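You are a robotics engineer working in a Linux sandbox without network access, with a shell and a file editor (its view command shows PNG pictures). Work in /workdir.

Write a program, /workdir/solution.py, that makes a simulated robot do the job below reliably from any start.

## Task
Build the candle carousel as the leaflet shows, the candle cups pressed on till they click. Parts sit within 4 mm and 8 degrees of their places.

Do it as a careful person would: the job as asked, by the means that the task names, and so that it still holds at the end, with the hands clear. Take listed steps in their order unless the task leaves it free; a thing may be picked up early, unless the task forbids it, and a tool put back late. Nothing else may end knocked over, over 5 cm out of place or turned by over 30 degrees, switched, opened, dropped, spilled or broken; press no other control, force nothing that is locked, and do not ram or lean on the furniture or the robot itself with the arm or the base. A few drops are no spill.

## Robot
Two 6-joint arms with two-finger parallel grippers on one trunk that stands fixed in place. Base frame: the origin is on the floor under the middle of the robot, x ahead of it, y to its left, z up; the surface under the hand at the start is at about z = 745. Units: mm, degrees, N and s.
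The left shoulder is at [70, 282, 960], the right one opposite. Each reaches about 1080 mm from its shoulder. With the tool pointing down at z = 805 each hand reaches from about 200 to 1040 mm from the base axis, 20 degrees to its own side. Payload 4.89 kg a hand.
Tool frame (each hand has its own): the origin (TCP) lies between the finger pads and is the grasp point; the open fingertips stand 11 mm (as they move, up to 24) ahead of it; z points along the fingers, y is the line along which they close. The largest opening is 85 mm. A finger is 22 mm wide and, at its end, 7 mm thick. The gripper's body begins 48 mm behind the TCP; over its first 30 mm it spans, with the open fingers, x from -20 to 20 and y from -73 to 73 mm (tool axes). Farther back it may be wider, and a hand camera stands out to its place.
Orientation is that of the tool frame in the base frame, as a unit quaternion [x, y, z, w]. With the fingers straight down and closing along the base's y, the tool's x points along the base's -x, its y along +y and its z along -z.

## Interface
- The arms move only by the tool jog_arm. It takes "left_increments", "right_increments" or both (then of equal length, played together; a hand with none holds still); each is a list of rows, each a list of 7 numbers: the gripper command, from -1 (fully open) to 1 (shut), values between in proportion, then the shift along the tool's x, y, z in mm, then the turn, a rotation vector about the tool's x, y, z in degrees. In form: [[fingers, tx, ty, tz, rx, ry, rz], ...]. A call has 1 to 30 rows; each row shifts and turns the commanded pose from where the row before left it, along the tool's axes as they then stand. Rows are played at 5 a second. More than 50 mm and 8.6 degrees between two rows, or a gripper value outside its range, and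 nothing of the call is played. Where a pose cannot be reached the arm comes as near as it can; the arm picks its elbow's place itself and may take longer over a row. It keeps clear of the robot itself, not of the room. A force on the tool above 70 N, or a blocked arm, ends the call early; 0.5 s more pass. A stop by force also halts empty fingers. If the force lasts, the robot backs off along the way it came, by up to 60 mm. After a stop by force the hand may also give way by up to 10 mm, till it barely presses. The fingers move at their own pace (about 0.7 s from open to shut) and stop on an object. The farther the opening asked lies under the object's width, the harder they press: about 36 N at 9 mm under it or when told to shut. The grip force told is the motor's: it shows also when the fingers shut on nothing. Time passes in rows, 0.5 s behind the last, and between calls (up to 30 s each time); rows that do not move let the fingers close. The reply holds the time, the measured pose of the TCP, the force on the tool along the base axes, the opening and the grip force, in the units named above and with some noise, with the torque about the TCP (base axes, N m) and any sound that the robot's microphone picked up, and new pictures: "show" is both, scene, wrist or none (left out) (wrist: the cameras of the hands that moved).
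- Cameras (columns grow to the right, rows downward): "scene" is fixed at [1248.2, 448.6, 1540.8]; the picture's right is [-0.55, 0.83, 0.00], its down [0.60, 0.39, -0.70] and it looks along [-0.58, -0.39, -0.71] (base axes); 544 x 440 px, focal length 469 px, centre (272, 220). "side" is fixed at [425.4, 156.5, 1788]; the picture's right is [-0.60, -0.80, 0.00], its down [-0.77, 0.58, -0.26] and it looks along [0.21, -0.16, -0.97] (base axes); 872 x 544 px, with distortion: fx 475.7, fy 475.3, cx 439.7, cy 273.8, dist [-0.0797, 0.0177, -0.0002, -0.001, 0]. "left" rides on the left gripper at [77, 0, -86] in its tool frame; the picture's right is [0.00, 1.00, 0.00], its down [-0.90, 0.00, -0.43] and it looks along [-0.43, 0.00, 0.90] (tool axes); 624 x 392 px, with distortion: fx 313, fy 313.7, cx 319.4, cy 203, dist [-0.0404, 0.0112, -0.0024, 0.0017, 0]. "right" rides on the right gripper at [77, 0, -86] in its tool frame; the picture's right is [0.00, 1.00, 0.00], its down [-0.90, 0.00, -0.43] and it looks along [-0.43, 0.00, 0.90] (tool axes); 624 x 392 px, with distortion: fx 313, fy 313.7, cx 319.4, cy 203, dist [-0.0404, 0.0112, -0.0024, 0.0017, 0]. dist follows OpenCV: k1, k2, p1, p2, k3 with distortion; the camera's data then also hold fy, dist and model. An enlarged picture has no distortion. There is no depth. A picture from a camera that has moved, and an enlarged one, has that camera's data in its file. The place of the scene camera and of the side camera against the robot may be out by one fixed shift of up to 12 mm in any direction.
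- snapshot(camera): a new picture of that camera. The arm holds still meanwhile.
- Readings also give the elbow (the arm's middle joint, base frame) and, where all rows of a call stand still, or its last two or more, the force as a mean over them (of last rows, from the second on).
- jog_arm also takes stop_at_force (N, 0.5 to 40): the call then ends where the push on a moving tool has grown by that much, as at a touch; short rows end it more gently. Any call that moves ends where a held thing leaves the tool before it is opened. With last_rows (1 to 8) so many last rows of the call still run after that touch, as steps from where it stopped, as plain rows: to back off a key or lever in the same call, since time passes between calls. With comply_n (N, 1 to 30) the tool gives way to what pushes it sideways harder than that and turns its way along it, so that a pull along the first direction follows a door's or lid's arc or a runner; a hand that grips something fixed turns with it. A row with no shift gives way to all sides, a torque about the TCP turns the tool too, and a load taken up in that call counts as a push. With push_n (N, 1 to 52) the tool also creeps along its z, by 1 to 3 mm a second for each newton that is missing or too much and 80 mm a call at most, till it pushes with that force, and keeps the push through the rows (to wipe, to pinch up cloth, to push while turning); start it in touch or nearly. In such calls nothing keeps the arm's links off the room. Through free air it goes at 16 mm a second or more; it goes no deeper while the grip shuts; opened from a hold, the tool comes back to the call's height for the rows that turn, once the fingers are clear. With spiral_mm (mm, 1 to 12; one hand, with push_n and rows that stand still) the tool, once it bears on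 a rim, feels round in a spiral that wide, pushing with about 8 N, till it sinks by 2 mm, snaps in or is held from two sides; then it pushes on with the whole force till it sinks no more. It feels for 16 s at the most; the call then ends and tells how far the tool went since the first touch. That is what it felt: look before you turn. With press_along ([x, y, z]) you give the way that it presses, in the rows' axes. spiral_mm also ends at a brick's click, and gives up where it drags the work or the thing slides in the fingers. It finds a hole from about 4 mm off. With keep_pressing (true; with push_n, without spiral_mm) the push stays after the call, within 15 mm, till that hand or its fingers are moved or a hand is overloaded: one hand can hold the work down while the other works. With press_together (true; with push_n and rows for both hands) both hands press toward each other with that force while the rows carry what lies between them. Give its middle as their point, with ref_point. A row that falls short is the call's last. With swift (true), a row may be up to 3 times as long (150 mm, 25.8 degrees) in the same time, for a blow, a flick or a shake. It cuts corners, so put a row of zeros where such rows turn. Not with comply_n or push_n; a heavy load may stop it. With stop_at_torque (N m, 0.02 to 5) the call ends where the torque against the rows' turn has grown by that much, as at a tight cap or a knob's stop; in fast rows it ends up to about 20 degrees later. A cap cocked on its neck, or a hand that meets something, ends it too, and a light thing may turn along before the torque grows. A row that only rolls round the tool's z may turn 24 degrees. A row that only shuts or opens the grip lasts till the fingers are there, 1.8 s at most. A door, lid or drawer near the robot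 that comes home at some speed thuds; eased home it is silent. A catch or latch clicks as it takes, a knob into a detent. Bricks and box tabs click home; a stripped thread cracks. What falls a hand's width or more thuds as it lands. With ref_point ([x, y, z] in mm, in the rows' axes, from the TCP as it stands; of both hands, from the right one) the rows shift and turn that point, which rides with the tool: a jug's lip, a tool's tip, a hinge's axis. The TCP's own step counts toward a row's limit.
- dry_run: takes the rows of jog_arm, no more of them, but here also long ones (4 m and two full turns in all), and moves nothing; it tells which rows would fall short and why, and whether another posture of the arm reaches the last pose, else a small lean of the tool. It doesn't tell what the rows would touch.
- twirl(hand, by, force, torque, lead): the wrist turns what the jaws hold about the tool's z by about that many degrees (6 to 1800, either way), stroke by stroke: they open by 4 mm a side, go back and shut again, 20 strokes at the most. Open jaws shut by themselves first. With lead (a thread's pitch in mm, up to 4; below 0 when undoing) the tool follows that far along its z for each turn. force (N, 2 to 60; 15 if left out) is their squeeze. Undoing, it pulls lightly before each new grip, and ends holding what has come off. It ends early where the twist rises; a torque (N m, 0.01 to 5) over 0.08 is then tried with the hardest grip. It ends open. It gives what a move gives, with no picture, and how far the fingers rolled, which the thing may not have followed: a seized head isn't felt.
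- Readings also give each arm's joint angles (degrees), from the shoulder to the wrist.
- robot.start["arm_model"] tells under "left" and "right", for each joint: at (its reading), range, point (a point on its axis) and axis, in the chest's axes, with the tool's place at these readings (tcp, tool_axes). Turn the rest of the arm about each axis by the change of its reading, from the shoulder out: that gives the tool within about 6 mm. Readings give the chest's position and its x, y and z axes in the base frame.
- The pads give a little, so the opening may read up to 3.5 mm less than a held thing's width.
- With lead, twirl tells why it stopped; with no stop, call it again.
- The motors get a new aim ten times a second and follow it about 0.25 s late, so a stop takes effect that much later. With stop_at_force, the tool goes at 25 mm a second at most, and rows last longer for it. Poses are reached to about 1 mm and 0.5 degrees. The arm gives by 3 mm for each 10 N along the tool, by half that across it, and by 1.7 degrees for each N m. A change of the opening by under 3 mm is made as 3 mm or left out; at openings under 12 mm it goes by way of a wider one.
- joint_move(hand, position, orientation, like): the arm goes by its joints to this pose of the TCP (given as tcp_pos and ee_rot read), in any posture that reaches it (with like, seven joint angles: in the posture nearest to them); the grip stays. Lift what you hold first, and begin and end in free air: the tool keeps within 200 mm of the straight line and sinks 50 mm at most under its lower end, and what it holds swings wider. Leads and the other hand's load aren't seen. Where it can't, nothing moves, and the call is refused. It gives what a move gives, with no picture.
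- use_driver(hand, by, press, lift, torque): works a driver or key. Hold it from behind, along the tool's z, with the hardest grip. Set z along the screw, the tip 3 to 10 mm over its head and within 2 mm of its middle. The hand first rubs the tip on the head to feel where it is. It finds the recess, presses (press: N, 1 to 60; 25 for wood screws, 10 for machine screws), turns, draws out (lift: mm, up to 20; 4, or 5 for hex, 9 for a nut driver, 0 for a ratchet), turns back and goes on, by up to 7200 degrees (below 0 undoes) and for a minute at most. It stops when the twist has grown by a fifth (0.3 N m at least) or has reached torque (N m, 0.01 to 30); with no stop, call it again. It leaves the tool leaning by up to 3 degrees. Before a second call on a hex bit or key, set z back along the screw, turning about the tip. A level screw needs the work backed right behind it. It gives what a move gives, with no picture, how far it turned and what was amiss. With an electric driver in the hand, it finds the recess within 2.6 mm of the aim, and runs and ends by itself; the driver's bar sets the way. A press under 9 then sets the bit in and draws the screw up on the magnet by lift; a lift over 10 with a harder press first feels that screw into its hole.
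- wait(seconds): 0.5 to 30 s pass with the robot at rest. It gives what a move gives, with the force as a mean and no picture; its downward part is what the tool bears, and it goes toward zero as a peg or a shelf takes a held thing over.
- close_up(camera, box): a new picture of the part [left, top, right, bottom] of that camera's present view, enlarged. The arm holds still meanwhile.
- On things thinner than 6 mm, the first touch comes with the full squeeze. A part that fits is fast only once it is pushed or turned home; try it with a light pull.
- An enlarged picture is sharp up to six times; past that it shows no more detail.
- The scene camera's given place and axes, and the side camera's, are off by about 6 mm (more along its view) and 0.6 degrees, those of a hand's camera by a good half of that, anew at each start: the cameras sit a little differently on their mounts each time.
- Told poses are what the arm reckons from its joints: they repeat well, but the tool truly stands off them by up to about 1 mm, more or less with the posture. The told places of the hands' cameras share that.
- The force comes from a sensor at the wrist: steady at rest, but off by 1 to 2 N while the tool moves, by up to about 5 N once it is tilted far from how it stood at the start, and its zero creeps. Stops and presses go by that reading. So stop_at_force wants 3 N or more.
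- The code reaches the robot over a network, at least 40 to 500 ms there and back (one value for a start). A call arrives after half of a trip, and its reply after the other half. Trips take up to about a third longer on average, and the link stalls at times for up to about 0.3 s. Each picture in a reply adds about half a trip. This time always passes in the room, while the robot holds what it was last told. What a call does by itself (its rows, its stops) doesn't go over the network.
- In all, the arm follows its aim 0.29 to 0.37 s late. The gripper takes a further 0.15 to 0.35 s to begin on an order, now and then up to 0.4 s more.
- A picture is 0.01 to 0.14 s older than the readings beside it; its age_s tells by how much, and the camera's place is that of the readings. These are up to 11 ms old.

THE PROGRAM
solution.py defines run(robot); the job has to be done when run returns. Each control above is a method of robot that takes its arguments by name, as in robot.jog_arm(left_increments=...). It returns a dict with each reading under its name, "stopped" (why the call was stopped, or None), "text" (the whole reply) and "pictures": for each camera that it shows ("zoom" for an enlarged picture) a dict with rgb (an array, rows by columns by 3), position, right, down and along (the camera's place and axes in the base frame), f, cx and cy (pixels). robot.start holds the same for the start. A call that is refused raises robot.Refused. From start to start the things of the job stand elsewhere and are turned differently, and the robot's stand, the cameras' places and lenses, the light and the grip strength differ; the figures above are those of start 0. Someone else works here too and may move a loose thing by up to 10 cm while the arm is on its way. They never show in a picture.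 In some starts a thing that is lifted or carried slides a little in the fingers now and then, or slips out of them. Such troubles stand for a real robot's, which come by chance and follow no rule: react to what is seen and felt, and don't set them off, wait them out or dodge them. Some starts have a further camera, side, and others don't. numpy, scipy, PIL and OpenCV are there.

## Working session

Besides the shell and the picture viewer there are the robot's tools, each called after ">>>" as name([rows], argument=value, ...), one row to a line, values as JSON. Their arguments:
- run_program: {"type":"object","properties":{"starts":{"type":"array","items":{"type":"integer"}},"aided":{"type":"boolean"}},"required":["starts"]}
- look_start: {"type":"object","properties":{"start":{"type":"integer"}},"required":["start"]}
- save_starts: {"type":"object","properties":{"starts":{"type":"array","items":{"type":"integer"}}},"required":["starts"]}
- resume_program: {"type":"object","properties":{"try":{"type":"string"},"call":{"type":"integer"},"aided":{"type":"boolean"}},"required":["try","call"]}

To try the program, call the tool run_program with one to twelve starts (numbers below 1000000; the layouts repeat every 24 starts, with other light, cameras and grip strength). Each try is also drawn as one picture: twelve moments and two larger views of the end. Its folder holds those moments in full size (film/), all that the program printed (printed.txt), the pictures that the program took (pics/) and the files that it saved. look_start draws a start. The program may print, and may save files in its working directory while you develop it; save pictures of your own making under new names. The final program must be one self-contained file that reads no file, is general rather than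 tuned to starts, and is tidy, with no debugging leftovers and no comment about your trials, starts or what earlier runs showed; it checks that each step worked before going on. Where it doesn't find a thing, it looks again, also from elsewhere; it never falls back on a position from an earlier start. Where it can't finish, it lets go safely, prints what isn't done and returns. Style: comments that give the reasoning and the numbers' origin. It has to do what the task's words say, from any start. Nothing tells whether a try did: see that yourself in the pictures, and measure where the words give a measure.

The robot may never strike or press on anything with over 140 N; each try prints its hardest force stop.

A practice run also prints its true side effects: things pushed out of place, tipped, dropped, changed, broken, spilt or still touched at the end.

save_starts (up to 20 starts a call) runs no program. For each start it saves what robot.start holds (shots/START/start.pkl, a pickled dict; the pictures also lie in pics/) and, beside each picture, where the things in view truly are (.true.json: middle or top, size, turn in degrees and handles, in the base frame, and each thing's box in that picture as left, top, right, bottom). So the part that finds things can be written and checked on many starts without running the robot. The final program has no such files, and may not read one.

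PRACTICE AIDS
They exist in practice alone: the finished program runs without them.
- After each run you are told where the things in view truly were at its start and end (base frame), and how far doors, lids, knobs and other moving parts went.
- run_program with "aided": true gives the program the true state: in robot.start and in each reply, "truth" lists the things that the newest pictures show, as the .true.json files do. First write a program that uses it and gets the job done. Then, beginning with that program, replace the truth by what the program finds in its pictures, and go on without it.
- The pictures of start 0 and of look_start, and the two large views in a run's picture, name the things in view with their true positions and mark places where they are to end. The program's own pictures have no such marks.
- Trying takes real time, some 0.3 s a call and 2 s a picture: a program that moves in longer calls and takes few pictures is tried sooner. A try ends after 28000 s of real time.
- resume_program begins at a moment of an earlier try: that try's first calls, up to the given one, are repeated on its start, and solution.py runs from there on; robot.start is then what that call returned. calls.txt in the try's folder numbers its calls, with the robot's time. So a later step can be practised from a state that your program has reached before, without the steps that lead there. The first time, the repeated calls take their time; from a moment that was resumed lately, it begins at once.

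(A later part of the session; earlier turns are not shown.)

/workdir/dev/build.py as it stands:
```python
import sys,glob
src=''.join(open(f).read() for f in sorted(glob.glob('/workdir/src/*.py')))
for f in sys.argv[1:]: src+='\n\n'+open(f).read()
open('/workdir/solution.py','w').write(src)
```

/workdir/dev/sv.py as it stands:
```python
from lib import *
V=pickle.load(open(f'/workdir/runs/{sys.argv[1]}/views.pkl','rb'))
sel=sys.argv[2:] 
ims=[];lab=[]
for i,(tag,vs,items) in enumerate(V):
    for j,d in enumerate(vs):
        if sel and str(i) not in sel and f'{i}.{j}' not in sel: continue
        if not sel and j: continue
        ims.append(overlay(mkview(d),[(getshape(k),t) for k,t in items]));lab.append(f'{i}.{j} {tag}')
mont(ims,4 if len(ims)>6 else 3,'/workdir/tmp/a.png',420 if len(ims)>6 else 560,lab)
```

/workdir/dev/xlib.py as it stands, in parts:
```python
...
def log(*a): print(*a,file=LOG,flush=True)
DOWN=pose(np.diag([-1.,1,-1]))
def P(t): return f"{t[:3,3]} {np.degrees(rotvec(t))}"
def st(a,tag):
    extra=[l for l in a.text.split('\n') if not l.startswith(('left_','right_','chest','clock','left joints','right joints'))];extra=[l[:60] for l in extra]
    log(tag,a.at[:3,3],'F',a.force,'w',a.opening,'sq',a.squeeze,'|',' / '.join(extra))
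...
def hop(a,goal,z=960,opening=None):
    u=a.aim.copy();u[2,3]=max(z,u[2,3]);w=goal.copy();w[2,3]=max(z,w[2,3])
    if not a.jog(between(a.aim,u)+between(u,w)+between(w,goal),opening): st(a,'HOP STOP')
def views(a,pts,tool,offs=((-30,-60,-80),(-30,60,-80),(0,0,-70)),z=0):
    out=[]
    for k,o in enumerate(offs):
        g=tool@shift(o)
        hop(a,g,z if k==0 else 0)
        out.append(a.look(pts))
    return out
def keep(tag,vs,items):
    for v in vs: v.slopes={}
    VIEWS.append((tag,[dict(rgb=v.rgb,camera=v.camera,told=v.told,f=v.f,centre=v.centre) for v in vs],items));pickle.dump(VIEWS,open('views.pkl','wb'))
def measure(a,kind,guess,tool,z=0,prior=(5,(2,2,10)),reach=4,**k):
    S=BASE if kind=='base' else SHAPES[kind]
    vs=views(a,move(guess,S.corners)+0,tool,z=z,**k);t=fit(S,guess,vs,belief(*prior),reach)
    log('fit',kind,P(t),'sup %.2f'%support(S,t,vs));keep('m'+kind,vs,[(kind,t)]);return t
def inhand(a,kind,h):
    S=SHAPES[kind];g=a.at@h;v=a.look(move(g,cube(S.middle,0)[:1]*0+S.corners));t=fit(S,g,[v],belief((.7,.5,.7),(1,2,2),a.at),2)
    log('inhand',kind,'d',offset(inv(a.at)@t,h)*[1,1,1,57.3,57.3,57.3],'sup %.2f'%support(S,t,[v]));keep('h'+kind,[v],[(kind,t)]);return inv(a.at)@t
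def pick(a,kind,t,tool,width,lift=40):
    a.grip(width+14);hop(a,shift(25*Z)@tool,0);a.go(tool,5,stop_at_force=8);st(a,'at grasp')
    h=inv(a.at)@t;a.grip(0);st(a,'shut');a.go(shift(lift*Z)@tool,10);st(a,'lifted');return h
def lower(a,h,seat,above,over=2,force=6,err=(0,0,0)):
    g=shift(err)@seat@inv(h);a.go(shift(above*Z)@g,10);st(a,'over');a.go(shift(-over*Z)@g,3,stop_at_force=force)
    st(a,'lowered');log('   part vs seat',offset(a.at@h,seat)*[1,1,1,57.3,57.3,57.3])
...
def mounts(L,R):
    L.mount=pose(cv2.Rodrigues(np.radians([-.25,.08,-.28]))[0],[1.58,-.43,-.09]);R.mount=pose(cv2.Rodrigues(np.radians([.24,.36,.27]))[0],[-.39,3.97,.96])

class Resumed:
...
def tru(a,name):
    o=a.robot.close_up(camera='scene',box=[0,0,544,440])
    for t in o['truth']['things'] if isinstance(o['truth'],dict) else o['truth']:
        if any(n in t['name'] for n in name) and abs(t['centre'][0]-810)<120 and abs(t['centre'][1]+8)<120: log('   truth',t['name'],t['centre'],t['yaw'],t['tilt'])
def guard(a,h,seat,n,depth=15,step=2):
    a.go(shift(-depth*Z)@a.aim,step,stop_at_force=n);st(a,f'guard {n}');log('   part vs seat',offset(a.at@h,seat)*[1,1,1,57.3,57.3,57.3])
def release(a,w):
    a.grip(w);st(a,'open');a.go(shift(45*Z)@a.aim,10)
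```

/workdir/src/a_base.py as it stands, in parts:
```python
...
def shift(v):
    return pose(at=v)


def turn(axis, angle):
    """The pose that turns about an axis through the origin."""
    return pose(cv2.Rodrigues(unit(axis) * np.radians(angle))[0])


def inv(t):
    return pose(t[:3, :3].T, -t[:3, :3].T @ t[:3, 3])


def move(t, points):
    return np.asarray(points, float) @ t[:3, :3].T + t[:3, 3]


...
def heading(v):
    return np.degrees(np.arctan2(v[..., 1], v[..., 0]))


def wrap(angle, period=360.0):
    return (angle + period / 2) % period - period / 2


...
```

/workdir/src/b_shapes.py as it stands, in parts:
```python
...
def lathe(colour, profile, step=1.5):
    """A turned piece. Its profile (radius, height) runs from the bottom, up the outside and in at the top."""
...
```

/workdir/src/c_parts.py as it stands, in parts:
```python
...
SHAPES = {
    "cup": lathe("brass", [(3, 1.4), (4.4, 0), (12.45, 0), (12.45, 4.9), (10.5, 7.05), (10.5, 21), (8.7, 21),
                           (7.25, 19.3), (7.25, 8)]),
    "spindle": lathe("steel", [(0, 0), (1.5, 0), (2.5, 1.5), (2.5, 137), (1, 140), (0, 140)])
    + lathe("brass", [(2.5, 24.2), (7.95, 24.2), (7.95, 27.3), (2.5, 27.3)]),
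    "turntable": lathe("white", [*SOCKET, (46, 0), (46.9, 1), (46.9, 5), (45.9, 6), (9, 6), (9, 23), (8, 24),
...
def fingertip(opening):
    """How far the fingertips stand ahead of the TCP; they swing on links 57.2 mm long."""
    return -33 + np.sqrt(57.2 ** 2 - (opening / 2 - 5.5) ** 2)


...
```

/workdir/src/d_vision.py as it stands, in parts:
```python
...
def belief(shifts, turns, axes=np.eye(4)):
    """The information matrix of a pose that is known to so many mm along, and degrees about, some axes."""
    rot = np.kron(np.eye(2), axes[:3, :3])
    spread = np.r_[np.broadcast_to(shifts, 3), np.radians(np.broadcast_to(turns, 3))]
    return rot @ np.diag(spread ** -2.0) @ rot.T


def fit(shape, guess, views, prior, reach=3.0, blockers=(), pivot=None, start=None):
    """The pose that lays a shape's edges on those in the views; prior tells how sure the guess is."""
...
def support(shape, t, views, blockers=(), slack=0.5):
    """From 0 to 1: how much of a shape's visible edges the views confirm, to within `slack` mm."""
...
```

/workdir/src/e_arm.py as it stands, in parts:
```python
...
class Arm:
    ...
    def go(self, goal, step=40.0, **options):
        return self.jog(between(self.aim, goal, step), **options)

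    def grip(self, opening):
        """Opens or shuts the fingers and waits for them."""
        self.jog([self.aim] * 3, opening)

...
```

```bash
cd /workdir && cat runs/010_start48/log.txt | cut -c1-170; cd dev; python3 sv.py 010_start48
```

```text
HOP STOP [703.1 373.9 885.1] F [ 0.6  1.1 -0.2] w 85.2 sq 0.1 | the left forearm leant on something, up to 69 N / stops so far: 1 / stopped in row 5 (left hand): the arm 
fit turntable [714.13 367.49 754.07] [-0.29 -0.21 30.81] sup 0.87
at grasp [704.5 368.7 787.5] F [0.6 1.3 0.4] w 31.6 sq 0.1 | the left forearm leant on something, up to 12 N / stops so far: 1
shut [704.4 368.7 787.5] F [0.6 1.4 0.5] w 17.6 sq 40.7 | the left forearm leant on something, up to 5 N / stops so far: 1
lifted [704.6 368.8 817.9] F [ 0.7  1.5 -0.5] w 17.6 sq 40.0 | stops so far: 1
inhand turntable d [-0.18 -0.67 -0.08 -0.04  0.19 -0.25] sup 0.86
spindle [809.08  -5.97 772.29] [-0.14  0.02  0.  ] 0.872596526326376
inhand turntable d [ 0.02  0.1  -0.26 -0.05  0.06 -0.18] sup 0.86
over [802.    0.9 951. ] F [1.6 1.2 0.1] w 17.6 sq 40.4 | stops so far: 1
lowered [801.5   1.1 833.6] F [1.8 0.9 4.3] w 17.6 sq 40.8 | stops so far: 1
   part vs seat [-0.17  0.59  0.97  0.03 -0.18 -0.18]
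guard 10 [801.7   1.4 833.4] F [2.  1.6 0.7] w 17.6 sq 40.9 | stops so far: 1 / stopped in row 6 (left hand): the force on the tool changed 
   part vs seat [ 0.04  0.88  0.78  0.02 -0.21 -0.22]
push 15 {} [801.5   1.2 832.1] F [-0.2  1.9 14.3] w 16.8 sq 40.8 | stops so far: 1
   part vs seat [ 0.07  0.52 -0.44 -0.25 -0.62 -0.24]
still [801.6   1.2 832.1] F [ 0.   1.8 14.4] w 16.8 sq 41.1 | stops so far: 1
up3 [801.6   1.1 832.2] F [ 2.1  1.8 10. ] w 16.8 sq 41.1 | stops so far: 1
up3 [801.8   1.  832.3] F [1.7 1.7 5.4] w 16.8 sq 40.8 | stops so far: 1
up3 [801.4   0.9 832.5] F [2.3 1.5 0.4] w 16.8 sq 40.8 | stops so far: 1
up3 [801.4   1.  835.4] F [ 1.8  1.  -0.6] w 16.8 sq 40.8 | stops so far: 1
guard 4 [801.6   1.4 832.5] F [2.1 0.9 0.5] w 16.8 sq 40.6 | stops so far: 1 / stopped in row 5 (left hand): the force on the tool changed 
   part vs seat [ 0.05  0.77 -0.08 -0.14 -0.42 -0.37]
open [801.6   1.3 832.6] F [ 1.6  1.1 -0.2] w 32.0 sq 0.0 | stops so far: 1
   truth spindle [809.0, -4.0, 842.0] -80.0 1
   truth turntable [809.0, -5.0, 812.0] -21.0 1
fit candle [682.79  39.39 754.65] [-0.13 -0.05  1.98] sup 0.88
at grasp [682.7  39.9 806.9] F [0.4 0.  0.4] w 27.6 sq 0.0 | stops so far: 1
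shut [682.7  39.9 807.1] F [ 0.6 -0.1  0.7] w 14.0 sq 40.3 | stops so far: 1
lifted [682.4  39.9 866.9] F [ 0.8  0.3 -0.4] w 14.0 sq 40.9 | stops so far: 1
inhand candle d [ 0.22  0.06  0.06  0.39 -0.44  0.01] sup 0.85
cup [772.79  58.96 772.75] [ 0.05  0.05 -0.  ]
over [773.1  59.6 850.9] F [ 1.1  0.  -0.2] w 14.0 sq 40.8 | stops so far: 1
lowered [773.2  59.1 834.2] F [ 0.8 -0.1  1. ] w 14.0 sq 41.2 | stops so far: 1 / stopped in row 8 (left hand): the force on the tool changed 
   part vs seat [-0.09  0.01  1.14  0.16 -0.01 -0.1 ]
guard 10 [773.3  59.1 834.2] F [0.3 0.1 1.2] w 14.0 sq 41.3 | stops so far: 1 / stopped in row 5 (left hand): the force on the tool changed 
   part vs seat [ 0.01  0.01  1.14  0.16 -0.01 -0.1 ]
guard 20 [773.4  59.  834.2] F [0.4 0.  1.5] w 14.0 sq 40.6 | stops so far: 1 / stopped in row 8 (left hand): the force on the tool changed 
   part vs seat [ 0.11 -0.09  1.14  0.16 -0.01 -0.1 ]
pull [773.4  58.9 836.2] F [ 0.7 -0.5 -0.4] w 14.0 sq 40.8 | stops so far: 1
guard 10 [773.4  59.1 834.2] F [ 1.1 -0.1  0.7] w 14.0 sq 40.8 | stops so far: 1 / stopped in row 6 (left hand): the force on the tool changed 
   part vs seat [ 0.11  0.01  1.14  0.15 -0.01 -0.21]
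open [773.4  59.1 834.2] F [1.  0.3 0.1] w 27.6 sq 0.1 | stops so far: 1
   truth chime candle [773.0, 60.0, 809.0] 1.0 0
fit turntable [809.92  -5.85 800.32] [-0.71 -0.43  0.48] sup 0.55
fit tree [ 812.08 -133.02  754.13] [ 0.11  0.18 -0.43] sup 0.77
at grasp [ 812.  -133.3  791.2] F [-0.3  0.   0.2] w 36.0 sq 0.1 | stops so far: 1
shut [ 812.  -133.3  791.5] F [-0.2 -0.3  1.1] w 21.6 sq 40.4 | stops so far: 1
lifted [ 812.2 -133.1  871.4] F [-0.4 -0.5 -0.9] w 21.6 sq 40.7 | stops so far: 1
inhand tree d [ 0.14 -0.94  0.28  0.55 -0.17 -0.  ] sup 0.80
inhand tree d [ 0.17  0.24  0.12  0.01  0.   -0.  ] sup 0.82
over [793.3 -33.7 856.9] F [-0.3  0.2  0. ] w 21.6 sq 41.3 | stops so far: 1
lowered [793.7 -34.1 850.3] F [-0.4  0.   1.5] w 21.6 sq 40.9 | stops so far: 1 / stopped in row 5 (right hand): the force on the tool changed
   part vs seat [ 0.4  -0.24  6.28  0.13 -0.02  0.04]
guard 10 [794.2 -34.4 849.9] F [0.2 0.9 2.9] w 21.6 sq 40.6 | stops so far: 1 / stopped in row 6 (right hand): the force on the tool changed
   part vs seat [ 0.9  -0.54  5.88  0.13 -0.02  0.04]
guard 20 [794.2 -34.2 849.5] F [-0.3  0.2  3.9] w 21.6 sq 40.3 | stops so far: 1 / stopped in row 8 (right hand): the force on the tool changed
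   part vs seat [ 1.05 -0.6   5.48 -0.26 -0.26 -0.06]
pull [793.5 -34.2 850.6] F [-0.1  0.7  0.5] w 21.6 sq 41.1 | stops so far: 1
guard 10 [793.4 -34.5 850.1] F [0.2 0.8 1.6] w 21.6 sq 40.7 | stops so far: 1 / stopped in row 6 (right hand): the force on the tool changed
   part vs seat [ 0.25 -0.9   6.08 -0.26 -0.26 -0.06]
open [793.2 -34.3 849.1] F [ 0.  -0.5  0.6] w 34.5 sq 0.0 | stops so far: 1
   truth spindle [810.0, -6.0, 842.0] -78.0 1
   truth turntable [810.0, -5.0, 812.0] -20.0 1
   truth fir tree [751.0, -56.0, 782.0] 51.0 103
```

View /workdir/tmp/a.png

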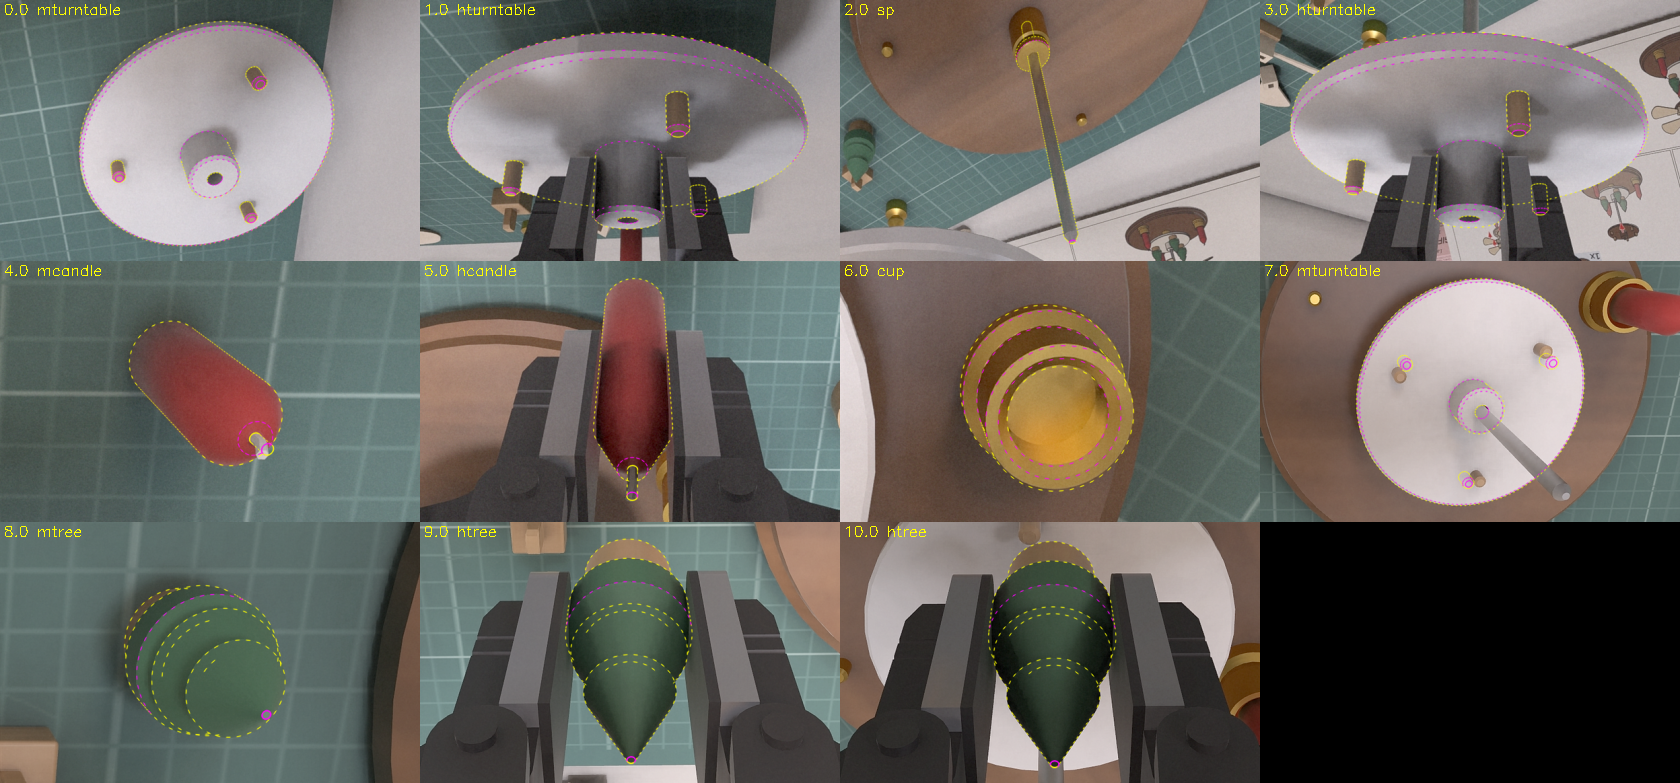

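```bash
cd /workdir && cat > dev/x3.py <<'E'
def spin(kind,t,vs,period):
    S=SHAPES[kind];t=fit(S,t,vs,belief((4,4,2),(2,2,.1)),3)
    c=[t@turn(Z,a) for a in np.arange(0,period,2.5)];t=max(c,key=lambda t:support(S,t,vs,slack=1))
    t=fit(S,t,vs,belief(2,2),1.5);log('spin',kind,P(t),'sup %.2f'%support(S,t,vs));keep('s'+kind,vs,[(kind,t)]);return t
def seatit(R,h,seat,above):
    lower(R,h,seat,above,over=8,force=5);guard(R,h,seat,12)
    R.go(shift(3*Z)@R.aim,1);st(R,'pull');guard(R,h,seat,5)
def run(robot):
    robot=Resumed(robot,48)
    L,R=Arm(robot,'left'),Arm(robot,'right');mounts(L,R);R.mount[1,3]-=.8
    R.grip(36)
    tool=shift([797,-388,800])@DOWN
    c=measure(R,'tree',shift([797,-388,754.5]),tool,z=980,offs=((-30,0,-80),(-30,60,-80),(0,0,-70)))
    tool=shift(c[:3,3]+(13+fingertip(22))*Z)@DOWN
    h=pick(R,'tree',c,tool,22,80);h=inhand(R,'tree',h)
    tt=shift([810,-6,800])
    vs=views(R,move(tt,SHAPES['turntable'].corners),shift([830,-10,900])@DOWN,z=1000,offs=((-10,-50,-80),(-10,50,-80),(-40,0,-80)))
    for v in vs: v.blockers.append((SHAPES['tree'],v.blockers[0][1]@h))
    tt=spin('turntable',tt,vs,120)
    a=min((0,120,240),key=lambda a:abs(wrap(heading(tt[:3,0])+a-240)));az=heading(tt[:3,0])+a
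    seat=tt@turn(Z,a)@shift([33,0,6])@turn(Z,180)
    hop(R,shift(30*Z)@seat@inv(h),1000);h=inhand(R,'tree',h)
    seatit(R,h,seat,13);release(R,34);tru(R,('tree','turn','spin'))
    hop(R,shift([700,-200,1000])@DOWN,1000)
    # hub
    hb=shift([649,-320.8,754.2])@turn(Z,28.8)
    hb=measure(R,'hub',hb,shift([660,-320,810])@DOWN,z=1000,reach=2,offs=((-30,-20,-80),(-30,60,-80),(0,0,-70)))
    tool=shift(hb[:3,3]+(9+fingertip(20))*Z)@DOWN
    h=pick(R,'hub',hb,tool,20,60);h=inhand(R,'hub',h)
    s=shift([810,-6,772]);S=SHAPES['spindle']
    vs=views(R,move(s,S.corners),shift([810,-6,980])@DOWN,z=1000,offs=((-110,-50,-20),(-110,50,-20),(-90,0,-20)))
    for v in vs: v.blockers.append((SHAPES['hub'],v.blockers[0][1]@h))
    top=lathe('steel',[(0,60),(2.5,60),(2.5,137),(1,140),(0,140)])
    s=fit(top,s,vs,belief(3,1),3);log('spindle',P(s),support(top,s,vs));keep('sp',vs,[('spindle',s)])
    seat=shift(move(s,[0,0,140])-18*Z)@turn(Z,heading(hb[:3,0]))
    hop(R,shift(30*Z)@seat@inv(h),0);h=inhand(R,'hub',h)
    seatit(R,h,seat,23);seat=R.at@h;release(R,32);tru(R,('hub','turn','spin'))
    hop(R,shift([700,-200,1020])@DOWN,1020)
    # vane
    v=shift([880,-301,760])@turn(Z,-59)@turn(X,-27)@shift([-29,0,-7.5])
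    v=measure(R,'vane',v,shift([870,-280,800])@DOWN,z=1000,prior=(5,10),offs=((-30,-20,-80),(-30,60,-80),(0,0,-70)))
    tool=v@shift([0,0,6.5+fingertip(11)])@DOWN
    R.grip(22);hop(R,tool@shift(-30*Z),0);R.go(tool,5,stop_at_force=8);st(R,'at grasp');h=inv(R.at)@v;R.grip(0);st(R,'shut');R.go(shift(40*Z)@R.aim,10)
    h=inhand(R,'vane',h)
    vs=views(R,move(seat,SHAPES['hub'].corners),shift([830,-6,960])@DOWN,z=1020,offs=((-30,-50,-60),(-30,50,-60),(-50,0,-60)))
    for v in vs: v.blockers.append((SHAPES['vane'],v.blockers[0][1]@h))
    hb=spin('hub',seat,vs,60)
    a=min(range(0,360,60),key=lambda a:abs(wrap(heading(hb[:3,0])+a+70)))
    seat=hb@turn(Z,a)@shift([37,0,6])
    hop(R,shift(30*Z)@seat@inv(h),1000);h=inhand(R,'vane',h)
    seatit(R,h,seat,16);release(R,22);tru(R,('hub','vane','spin'))
    hop(R,shift([700,-200,1020])@DOWN,1020)
    # finial
    tool=shift([886.9,-166.9,790])@DOWN
    c=measure(R,'finial',shift([886.9,-166.9,754.3]),tool,z=980)
    tool=shift(c[:3,3]+(3+fingertip(18))*Z)@turn(Z,90)@DOWN
    h=pick(R,'finial',c,tool,18,80);h=inhand(R,'finial',h)
    vs=views(R,move(hb,SHAPES['hub'].corners),shift([830,-6,960])@DOWN,z=1020,offs=((-30,-50,-60),(-30,50,-60),(-50,0,-60)))
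    for v in vs: v.blockers.append((SHAPES['finial'],v.blockers[0][1]@h))
    hb=spin('hub',hb,vs,60)
    seat=hb@shift([0,0,24]);seat=seat@turn(Z,-90-heading(seat[:3,0]))
    hop(R,shift(30*Z)@seat@inv(h),1000);h=inhand(R,'finial',h)
    seatit(R,h,seat,13);release(R,30);tru(R,('hub','vane','spin','finial','turn','tree'))
    vs=views(R,move(hb,SHAPES['hub'].corners),shift([830,-6,960])@DOWN,z=1020,offs=((-30,-50,-60),(-30,50,-60),(-50,0,-60)));hb=spin('hub',hb,vs,60)
E
python3 dev/build.py dev/xlib.py dev/x3.py && python3 -c "import solution"; rm -f log.txt; tail -1 runs/010_start48/calls.txt
```

```text
163 279.1 s jog_arm
```

>>> resume_program(try="010_start48", call=163, aided=true)

```text
start 48: the program ran to its end; ended at 473 s after 122 calls; force stops 0; side effects: none; picture: runs/011_start48/film.png
truly, at the start (base frame, mm): chime candle middle [674.0, 168.0, 782.0], turned 9.0 degrees; chime candle middle [900.0, 334.0, 782.0], turned -55.0 degrees; chime candle middle [683.0, 40.0, 782.0], turned -28.0 degrees; spindle middle [766.0, -144.0, 824.0], turned -90.0 degrees; turntable middle [714.0, 368.0, 766.0], turned 1.0 degrees; fir tree middle [811.0, -132.0, 778.0], turned 150.0 degrees; fir tree middle [885.0, -389.0, 778.0], turned 55.0 degrees; fir tree middle [796.0, -387.0, 778.0], turned -24.0 degrees; fan hub middle [648.0, -320.0, 770.0], turned 89.0 degrees; fan vane middle [904.0, 160.0, 760.0], turned 88.0 degrees; fan vane middle [818.0, 203.0, 765.0], turned -25.0 degrees; fan vane middle [826.0, 338.0, 760.0], turned 159.0 degrees; fan vane middle [864.0, -231.0, 771.0], turned -2.0 degrees; fan vane middle [880.0, -301.0, 760.0], turned -59.0 degrees; fan vane middle [961.0, -178.0, 751.0], turned -89.0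 degrees; finial middle [886.0, -166.0, 770.0], turned -107.0 degrees
truly, at the end (base frame, mm): chime candle middle [674.0, 168.0, 782.0], turned 9.0 degrees; chime candle middle [900.0, 334.0, 782.0], turned -55.0 degrees; chime candle middle [683.0, 40.0, 782.0], turned -28.0 degrees; spindle middle [809.0, -4.0, 842.0], turned -83.0 degrees; turntable middle [713.0, 365.0, 766.0], turned 12.0 degrees; fir tree middle [832.0, -52.0, 783.0], turned -122.0 degrees; fir tree middle [885.0, -389.0, 778.0], turned 55.0 degrees; fir tree middle [1001.0, -40.0, 755.0], turned 10.0 degrees; fan hub middle [809.0, -4.0, 910.0], turned 91.0 degrees; fan vane middle [904.0, 160.0, 760.0], turned 88.0 degrees; fan vane middle [818.0, 201.0, 762.0], turned -30.0 degrees; fan vane middle [826.0, 338.0, 760.0], turned 159.0 degrees; fan vane middle [864.0, -230.0, 771.0], turned 0.0 degrees; fan vane middle [880.0, -301.0, 760.0], turned -59.0 degrees; fan vane middle [961.0, -178.0, 751.0], turned -89.0 degrees; finial middle [808.0, -4.0, 934.0], turned 161.0 degrees
```

```bash
cd /workdir && cat runs/011_start48/log.txt | sed 's/| stops so far: [0-9]*/|/; s/stopped in row \([0-9]*\) (right hand): the force.*/STOP\1/' | cut -c1-150; cd dev; python3 sv.py 011_start48
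```

```text
fit tree [ 796.41 -388.31  753.5 ] [ 0.03  0.07 -0.09] sup 0.75
at grasp [ 796.6 -388.3  790.5] F [-0.3 -0.5  0. ] w 34.5 sq 0.1 | hardest press of base, trunk or arm so far: 33 N / stops so far: 2
shut [ 796.5 -388.3  790.5] F [-0.2 -0.4  0.4] w 21.6 sq 41.0 | hardest press of base, trunk or arm so far: 33 N / stops so far: 2
lifted [ 796.1 -388.4  870.7] F [-0.2  0.  -0.4] w 21.6 sq 41.1 | hardest press of base, trunk or arm so far: 33 N / stops so far: 2
inhand tree d [-0.06 -0.51 -0.12 -0.03 -0.17 -0.  ] sup 0.79
spin turntable [809.96  -6.73 800.37] [-0.07 -1.28 98.99] sup 0.11
inhand tree d [-0.25  0.02 -0.22 -0.05 -0.11 -0.  ] sup 0.80
over [786.8 -26.4 865. ] F [-0.2  0.4  0.1] w 0.0 sq 33.2 | heard: thud / hardest press of base, trunk or arm so far: 33 N / stops so far: 2 / stopped
lowered [783.6 -28.3 834. ] F [-0.6 -0.6  0.1] w 0.0 sq 33.0 | hardest press of base, trunk or arm so far: 33 N / stops so far: 2
   part vs seat [ 0.17 -0.61 -8.38  0.07  0.07 -0.15]
guard 12 [783.4 -27.4 828. ] F [0.  0.5 1.4] w 0.0 sq 33.2 | hardest press of base, trunk or arm so far: 33 N / stops so far: 2 / STOP8
   part vs seat [  0.27   0.55 -14.37   0.47  -0.39  -0.15]
pull [783.4 -27.8 830.2] F [-0.3  0.7 -0.4] w 0.0 sq 33.3 | hardest press of base, trunk or arm so far: 33 N / stops so far: 2
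guard 5 [783.8 -28.  828. ] F [0.1 0.5 0.9] w 0.0 sq 33.2 | hardest press of base, trunk or arm so far: 33 N / stops so far: 2 / STOP5
   part vs seat [  0.6   -0.07 -14.37   0.43  -0.28  -0.04]
open [782.9 -27.9 828.1] F [-0.6  0.1 -0.3] w 34.1 sq 0.1 | hardest press of base, trunk or arm so far: 33 N / stops so far: 2
   truth spindle [808.0, -6.0, 842.0] -84.0 1
   truth fir tree [832.0, -52.0, 783.0] -122.0 90
fit hub [ 648.46 -321.05  753.72] [-0.04  0.08 28.77] sup 0.84
at grasp [ 647.9 -321.2  787. ] F [-0.4 -0.5  0.2] w 34.1 sq 0.1 | hardest press of base, trunk or arm so far: 33 N / stops so far: 2
shut [ 647.9 -321.2  786.9] F [ 0.  -0.4  0.1] w 20.0 sq 40.9 | hardest press of base, trunk or arm so far: 33 N / stops so far: 2
lifted [ 647.9 -320.9  846.6] F [-0.4  0.1 -0.8] w 20.0 sq 41.0 | hardest press of base, trunk or arm so far: 33 N / stops so far: 2
inhand hub d [-0.26 -0.78 -0.11  0.09  0.16 -0.49] sup 0.88
spindle [809.4   -7.39 768.51] [-0.19 -0.72 -0.  ] 0.9549743667195763
inhand hub d [0.25 0.11 0.04 0.04 0.22 0.1 ] sup 0.84
over [806.9  -6.1 946.6] F [-0.5 -0.2  0.3] w 20.0 sq 40.6 | hardest press of base, trunk or arm so far: 33 N / stops so far: 2
lowered [807.6  -5.6 926.8] F [-0.7 -0.9  1.1] w 20.0 sq 40.7 | hardest press of base, trunk or arm so far: 33 N / stops so far: 2 / STOP10
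   part vs seat [ 0.78  0.93  3.1   0.03 -0.01 -0.07]
guard 12 [808.   -5.9 926.8] F [ 0.1 -0.5  0.8] w 20.0 sq 40.8 | hardest press of base, trunk or arm so far: 33 N / stops so far: 2 / STOP6
   part vs seat [ 1.32  0.7   3.1   0.15 -0.24 -0.07]
pull [807.   -6.1 928.7] F [-0.4 -0.7 -0.8] w 20.0 sq 41.4 | hardest press of base, trunk or arm so far: 33 N / stops so far: 2
guard 5 [807.3  -6.  926.6] F [-0.6 -0.3  0.4] w 20.0 sq 40.9 | hardest press of base, trunk or arm so far: 33 N / stops so far: 2 / STOP5
   part vs seat [ 0.35  0.53  2.9   0.03  0.22 -0.07]
open [807.3  -5.9 926.6] F [-0.6 -0.3 -0.3] w 32.0 sq 0.1 | hardest press of base, trunk or arm so far: 33 N / stops so far: 2
   truth spindle [808.0, -5.0, 842.0] -84.0 1
   truth fan hub [807.0, -6.0, 910.0] 89.0 1
fit vane [ 861.95 -277.98  757.41] [-19.83  21.33 -56.17] sup 0.96
at grasp [ 878.8 -274.3  823.9] F [-1.  -0.1  0.2] w 21.6 sq 0.0 | right hand out of reach, approached as far as the arm can: r / hardest press of bas
shut [ 878.8 -274.3  823.9] F [-1.  -0.2 -0.2] w 0.0 sq 33.0 | hardest press of base, trunk or arm so far: 33 N / stops so far: 2
inhand vane d [-0.23  0.57 -0.44  0.03  0.72  0.94] sup 0.14
spin hub [807.5   -6.48 893.53] [-0.11  0.   86.2 ] sup 1.00
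inhand vane d [-0.26  1.03  0.22 -0.   -0.48  1.71] sup 0.22
over [788.3 -38.2 981.9] F [ 0.  -0.4 -0.7] w 0.0 sq 33.0 | hardest press of base, trunk or arm so far: 33 N / stops so far: 2
lowered [788.4 -37.8 957.3] F [-0.5 -0.3 -0.3] w 0.0 sq 32.1 | hardest press of base, trunk or arm so far: 33 N / stops so far: 2
   part vs seat [-0.19  0.36 -8.74  0.25  0.2   0.06]
guard 12 [788.7 -37.8 942.4] F [-0.8 -1.2  0.2] w 0.0 sq 32.9 | hardest press of base, trunk or arm so far: 33 N / stops so far: 2
   part vs seat [  0.11   0.36 -23.64   0.25   0.2    0.06]
pull [788.7 -37.9 945.7] F [-0.9 -0.5 -0.5] w 0.0 sq 33.5 | hardest press of base, trunk or arm so far: 33 N / stops so far: 2
guard 5 [787.9 -37.1 929.9] F [-0.3 -1.   0.1] w 0.0 sq 33.1 | hardest press of base, trunk or arm so far: 33 N / stops so far: 2
   part vs seat [ -0.69   1.06 -36.14   0.25   0.2    0.06]
open [787.9 -37.1 930. ] F [ 0.2 -0.8 -0.2] w 22.0 sq 0.1 | hardest press of base, trunk or arm so far: 33 N / stops so far: 2
   truth spindle [810.0, -5.0, 842.0] -83.0 1
   truth fan hub [811.0, -5.0, 910.0] 91.0 1
fit finial [ 886.33 -167.19  753.29] [-0.12  0.21  1.55] sup 0.97
at grasp [ 886.6 -167.3  780.1] F [ 0.2 -0.3 -0.2] w 32.0 sq 0.0 | hardest press of base, trunk or arm so far: 33 N / stops so far: 2
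shut [ 886.6 -167.4  780. ] F [ 0.  -0.2 -0.5] w 17.6 sq 40.7 | hardest press of base, trunk or arm so far: 33 N / stops so far: 2
lifted [ 886.4 -167.4  859.4] F [-0.1 -0.6  0.1] w 17.6 sq 40.3 | hardest press of base, trunk or arm so far: 33 N / stops so far: 2
inhand finial d [-0.18 -0.39 -0.09  0.22  0.17 -0.01] sup 0.91
spin hub [810.34  -5.27 892.55] [-1.06 -0.67 89.72] sup 0.54
inhand finial d [-0.46 -0.61 -0.09  0.08 -0.2  -0.  ] sup 0.79
over [808.7  -4.1 955.5] F [-0.3 -0.2 -0.3] w 17.6 sq 40.8 | hardest press of base, trunk or arm so far: 33 N / stops so far: 2
lowered [808.7  -4.4 944. ] F [-0.5 -0.2  1.3] w 17.6 sq 41.1 | hardest press of base, trunk or arm so far: 33 N / stops so far: 2 / STOP7
   part vs seat [ 0.19 -0.08  0.86 -0.04 -0.18  0.23]
guard 12 [809.2  -4.  943.9] F [-0.3 -0.4  1.7] w 17.6 sq 40.9 | hardest press of base, trunk or arm so far: 33 N / stops so far: 2 / STOP6
   part vs seat [ 0.8   0.37  0.76  0.07 -0.41  0.23]
pull [808.3  -4.2 946. ] F [ 0.4 -0.4  0.1] w 17.6 sq 40.8 | hardest press of base, trunk or arm so far: 33 N / stops so far: 2
guard 5 [808.1  -4.1 944. ] F [-0.5 -0.5  0.4] w 17.6 sq 40.5 | hardest press of base, trunk or arm so far: 33 N / stops so far: 2 / STOP5
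   part vs seat [-0.52  0.22  0.86 -0.04  0.05  0.23]
open [808.1  -4.1 943.9] F [-0.1 -0.6 -0.7] w 30.4 sq 0.0 | hardest press of base, trunk or arm so far: 33 N / stops so far: 2
   truth spindle [809.0, -4.0, 842.0] -83.0 1
   truth fir tree [832.0, -52.0, 783.0] -122.0 90
   truth fan hub [809.0, -4.0, 910.0] 91.0 1
   truth finial [808.0, -4.0, 934.0] 161.0 1
spin hub [809.31  -5.02 894.02] [-1.06  0.1  90.92] sup 0.77
```

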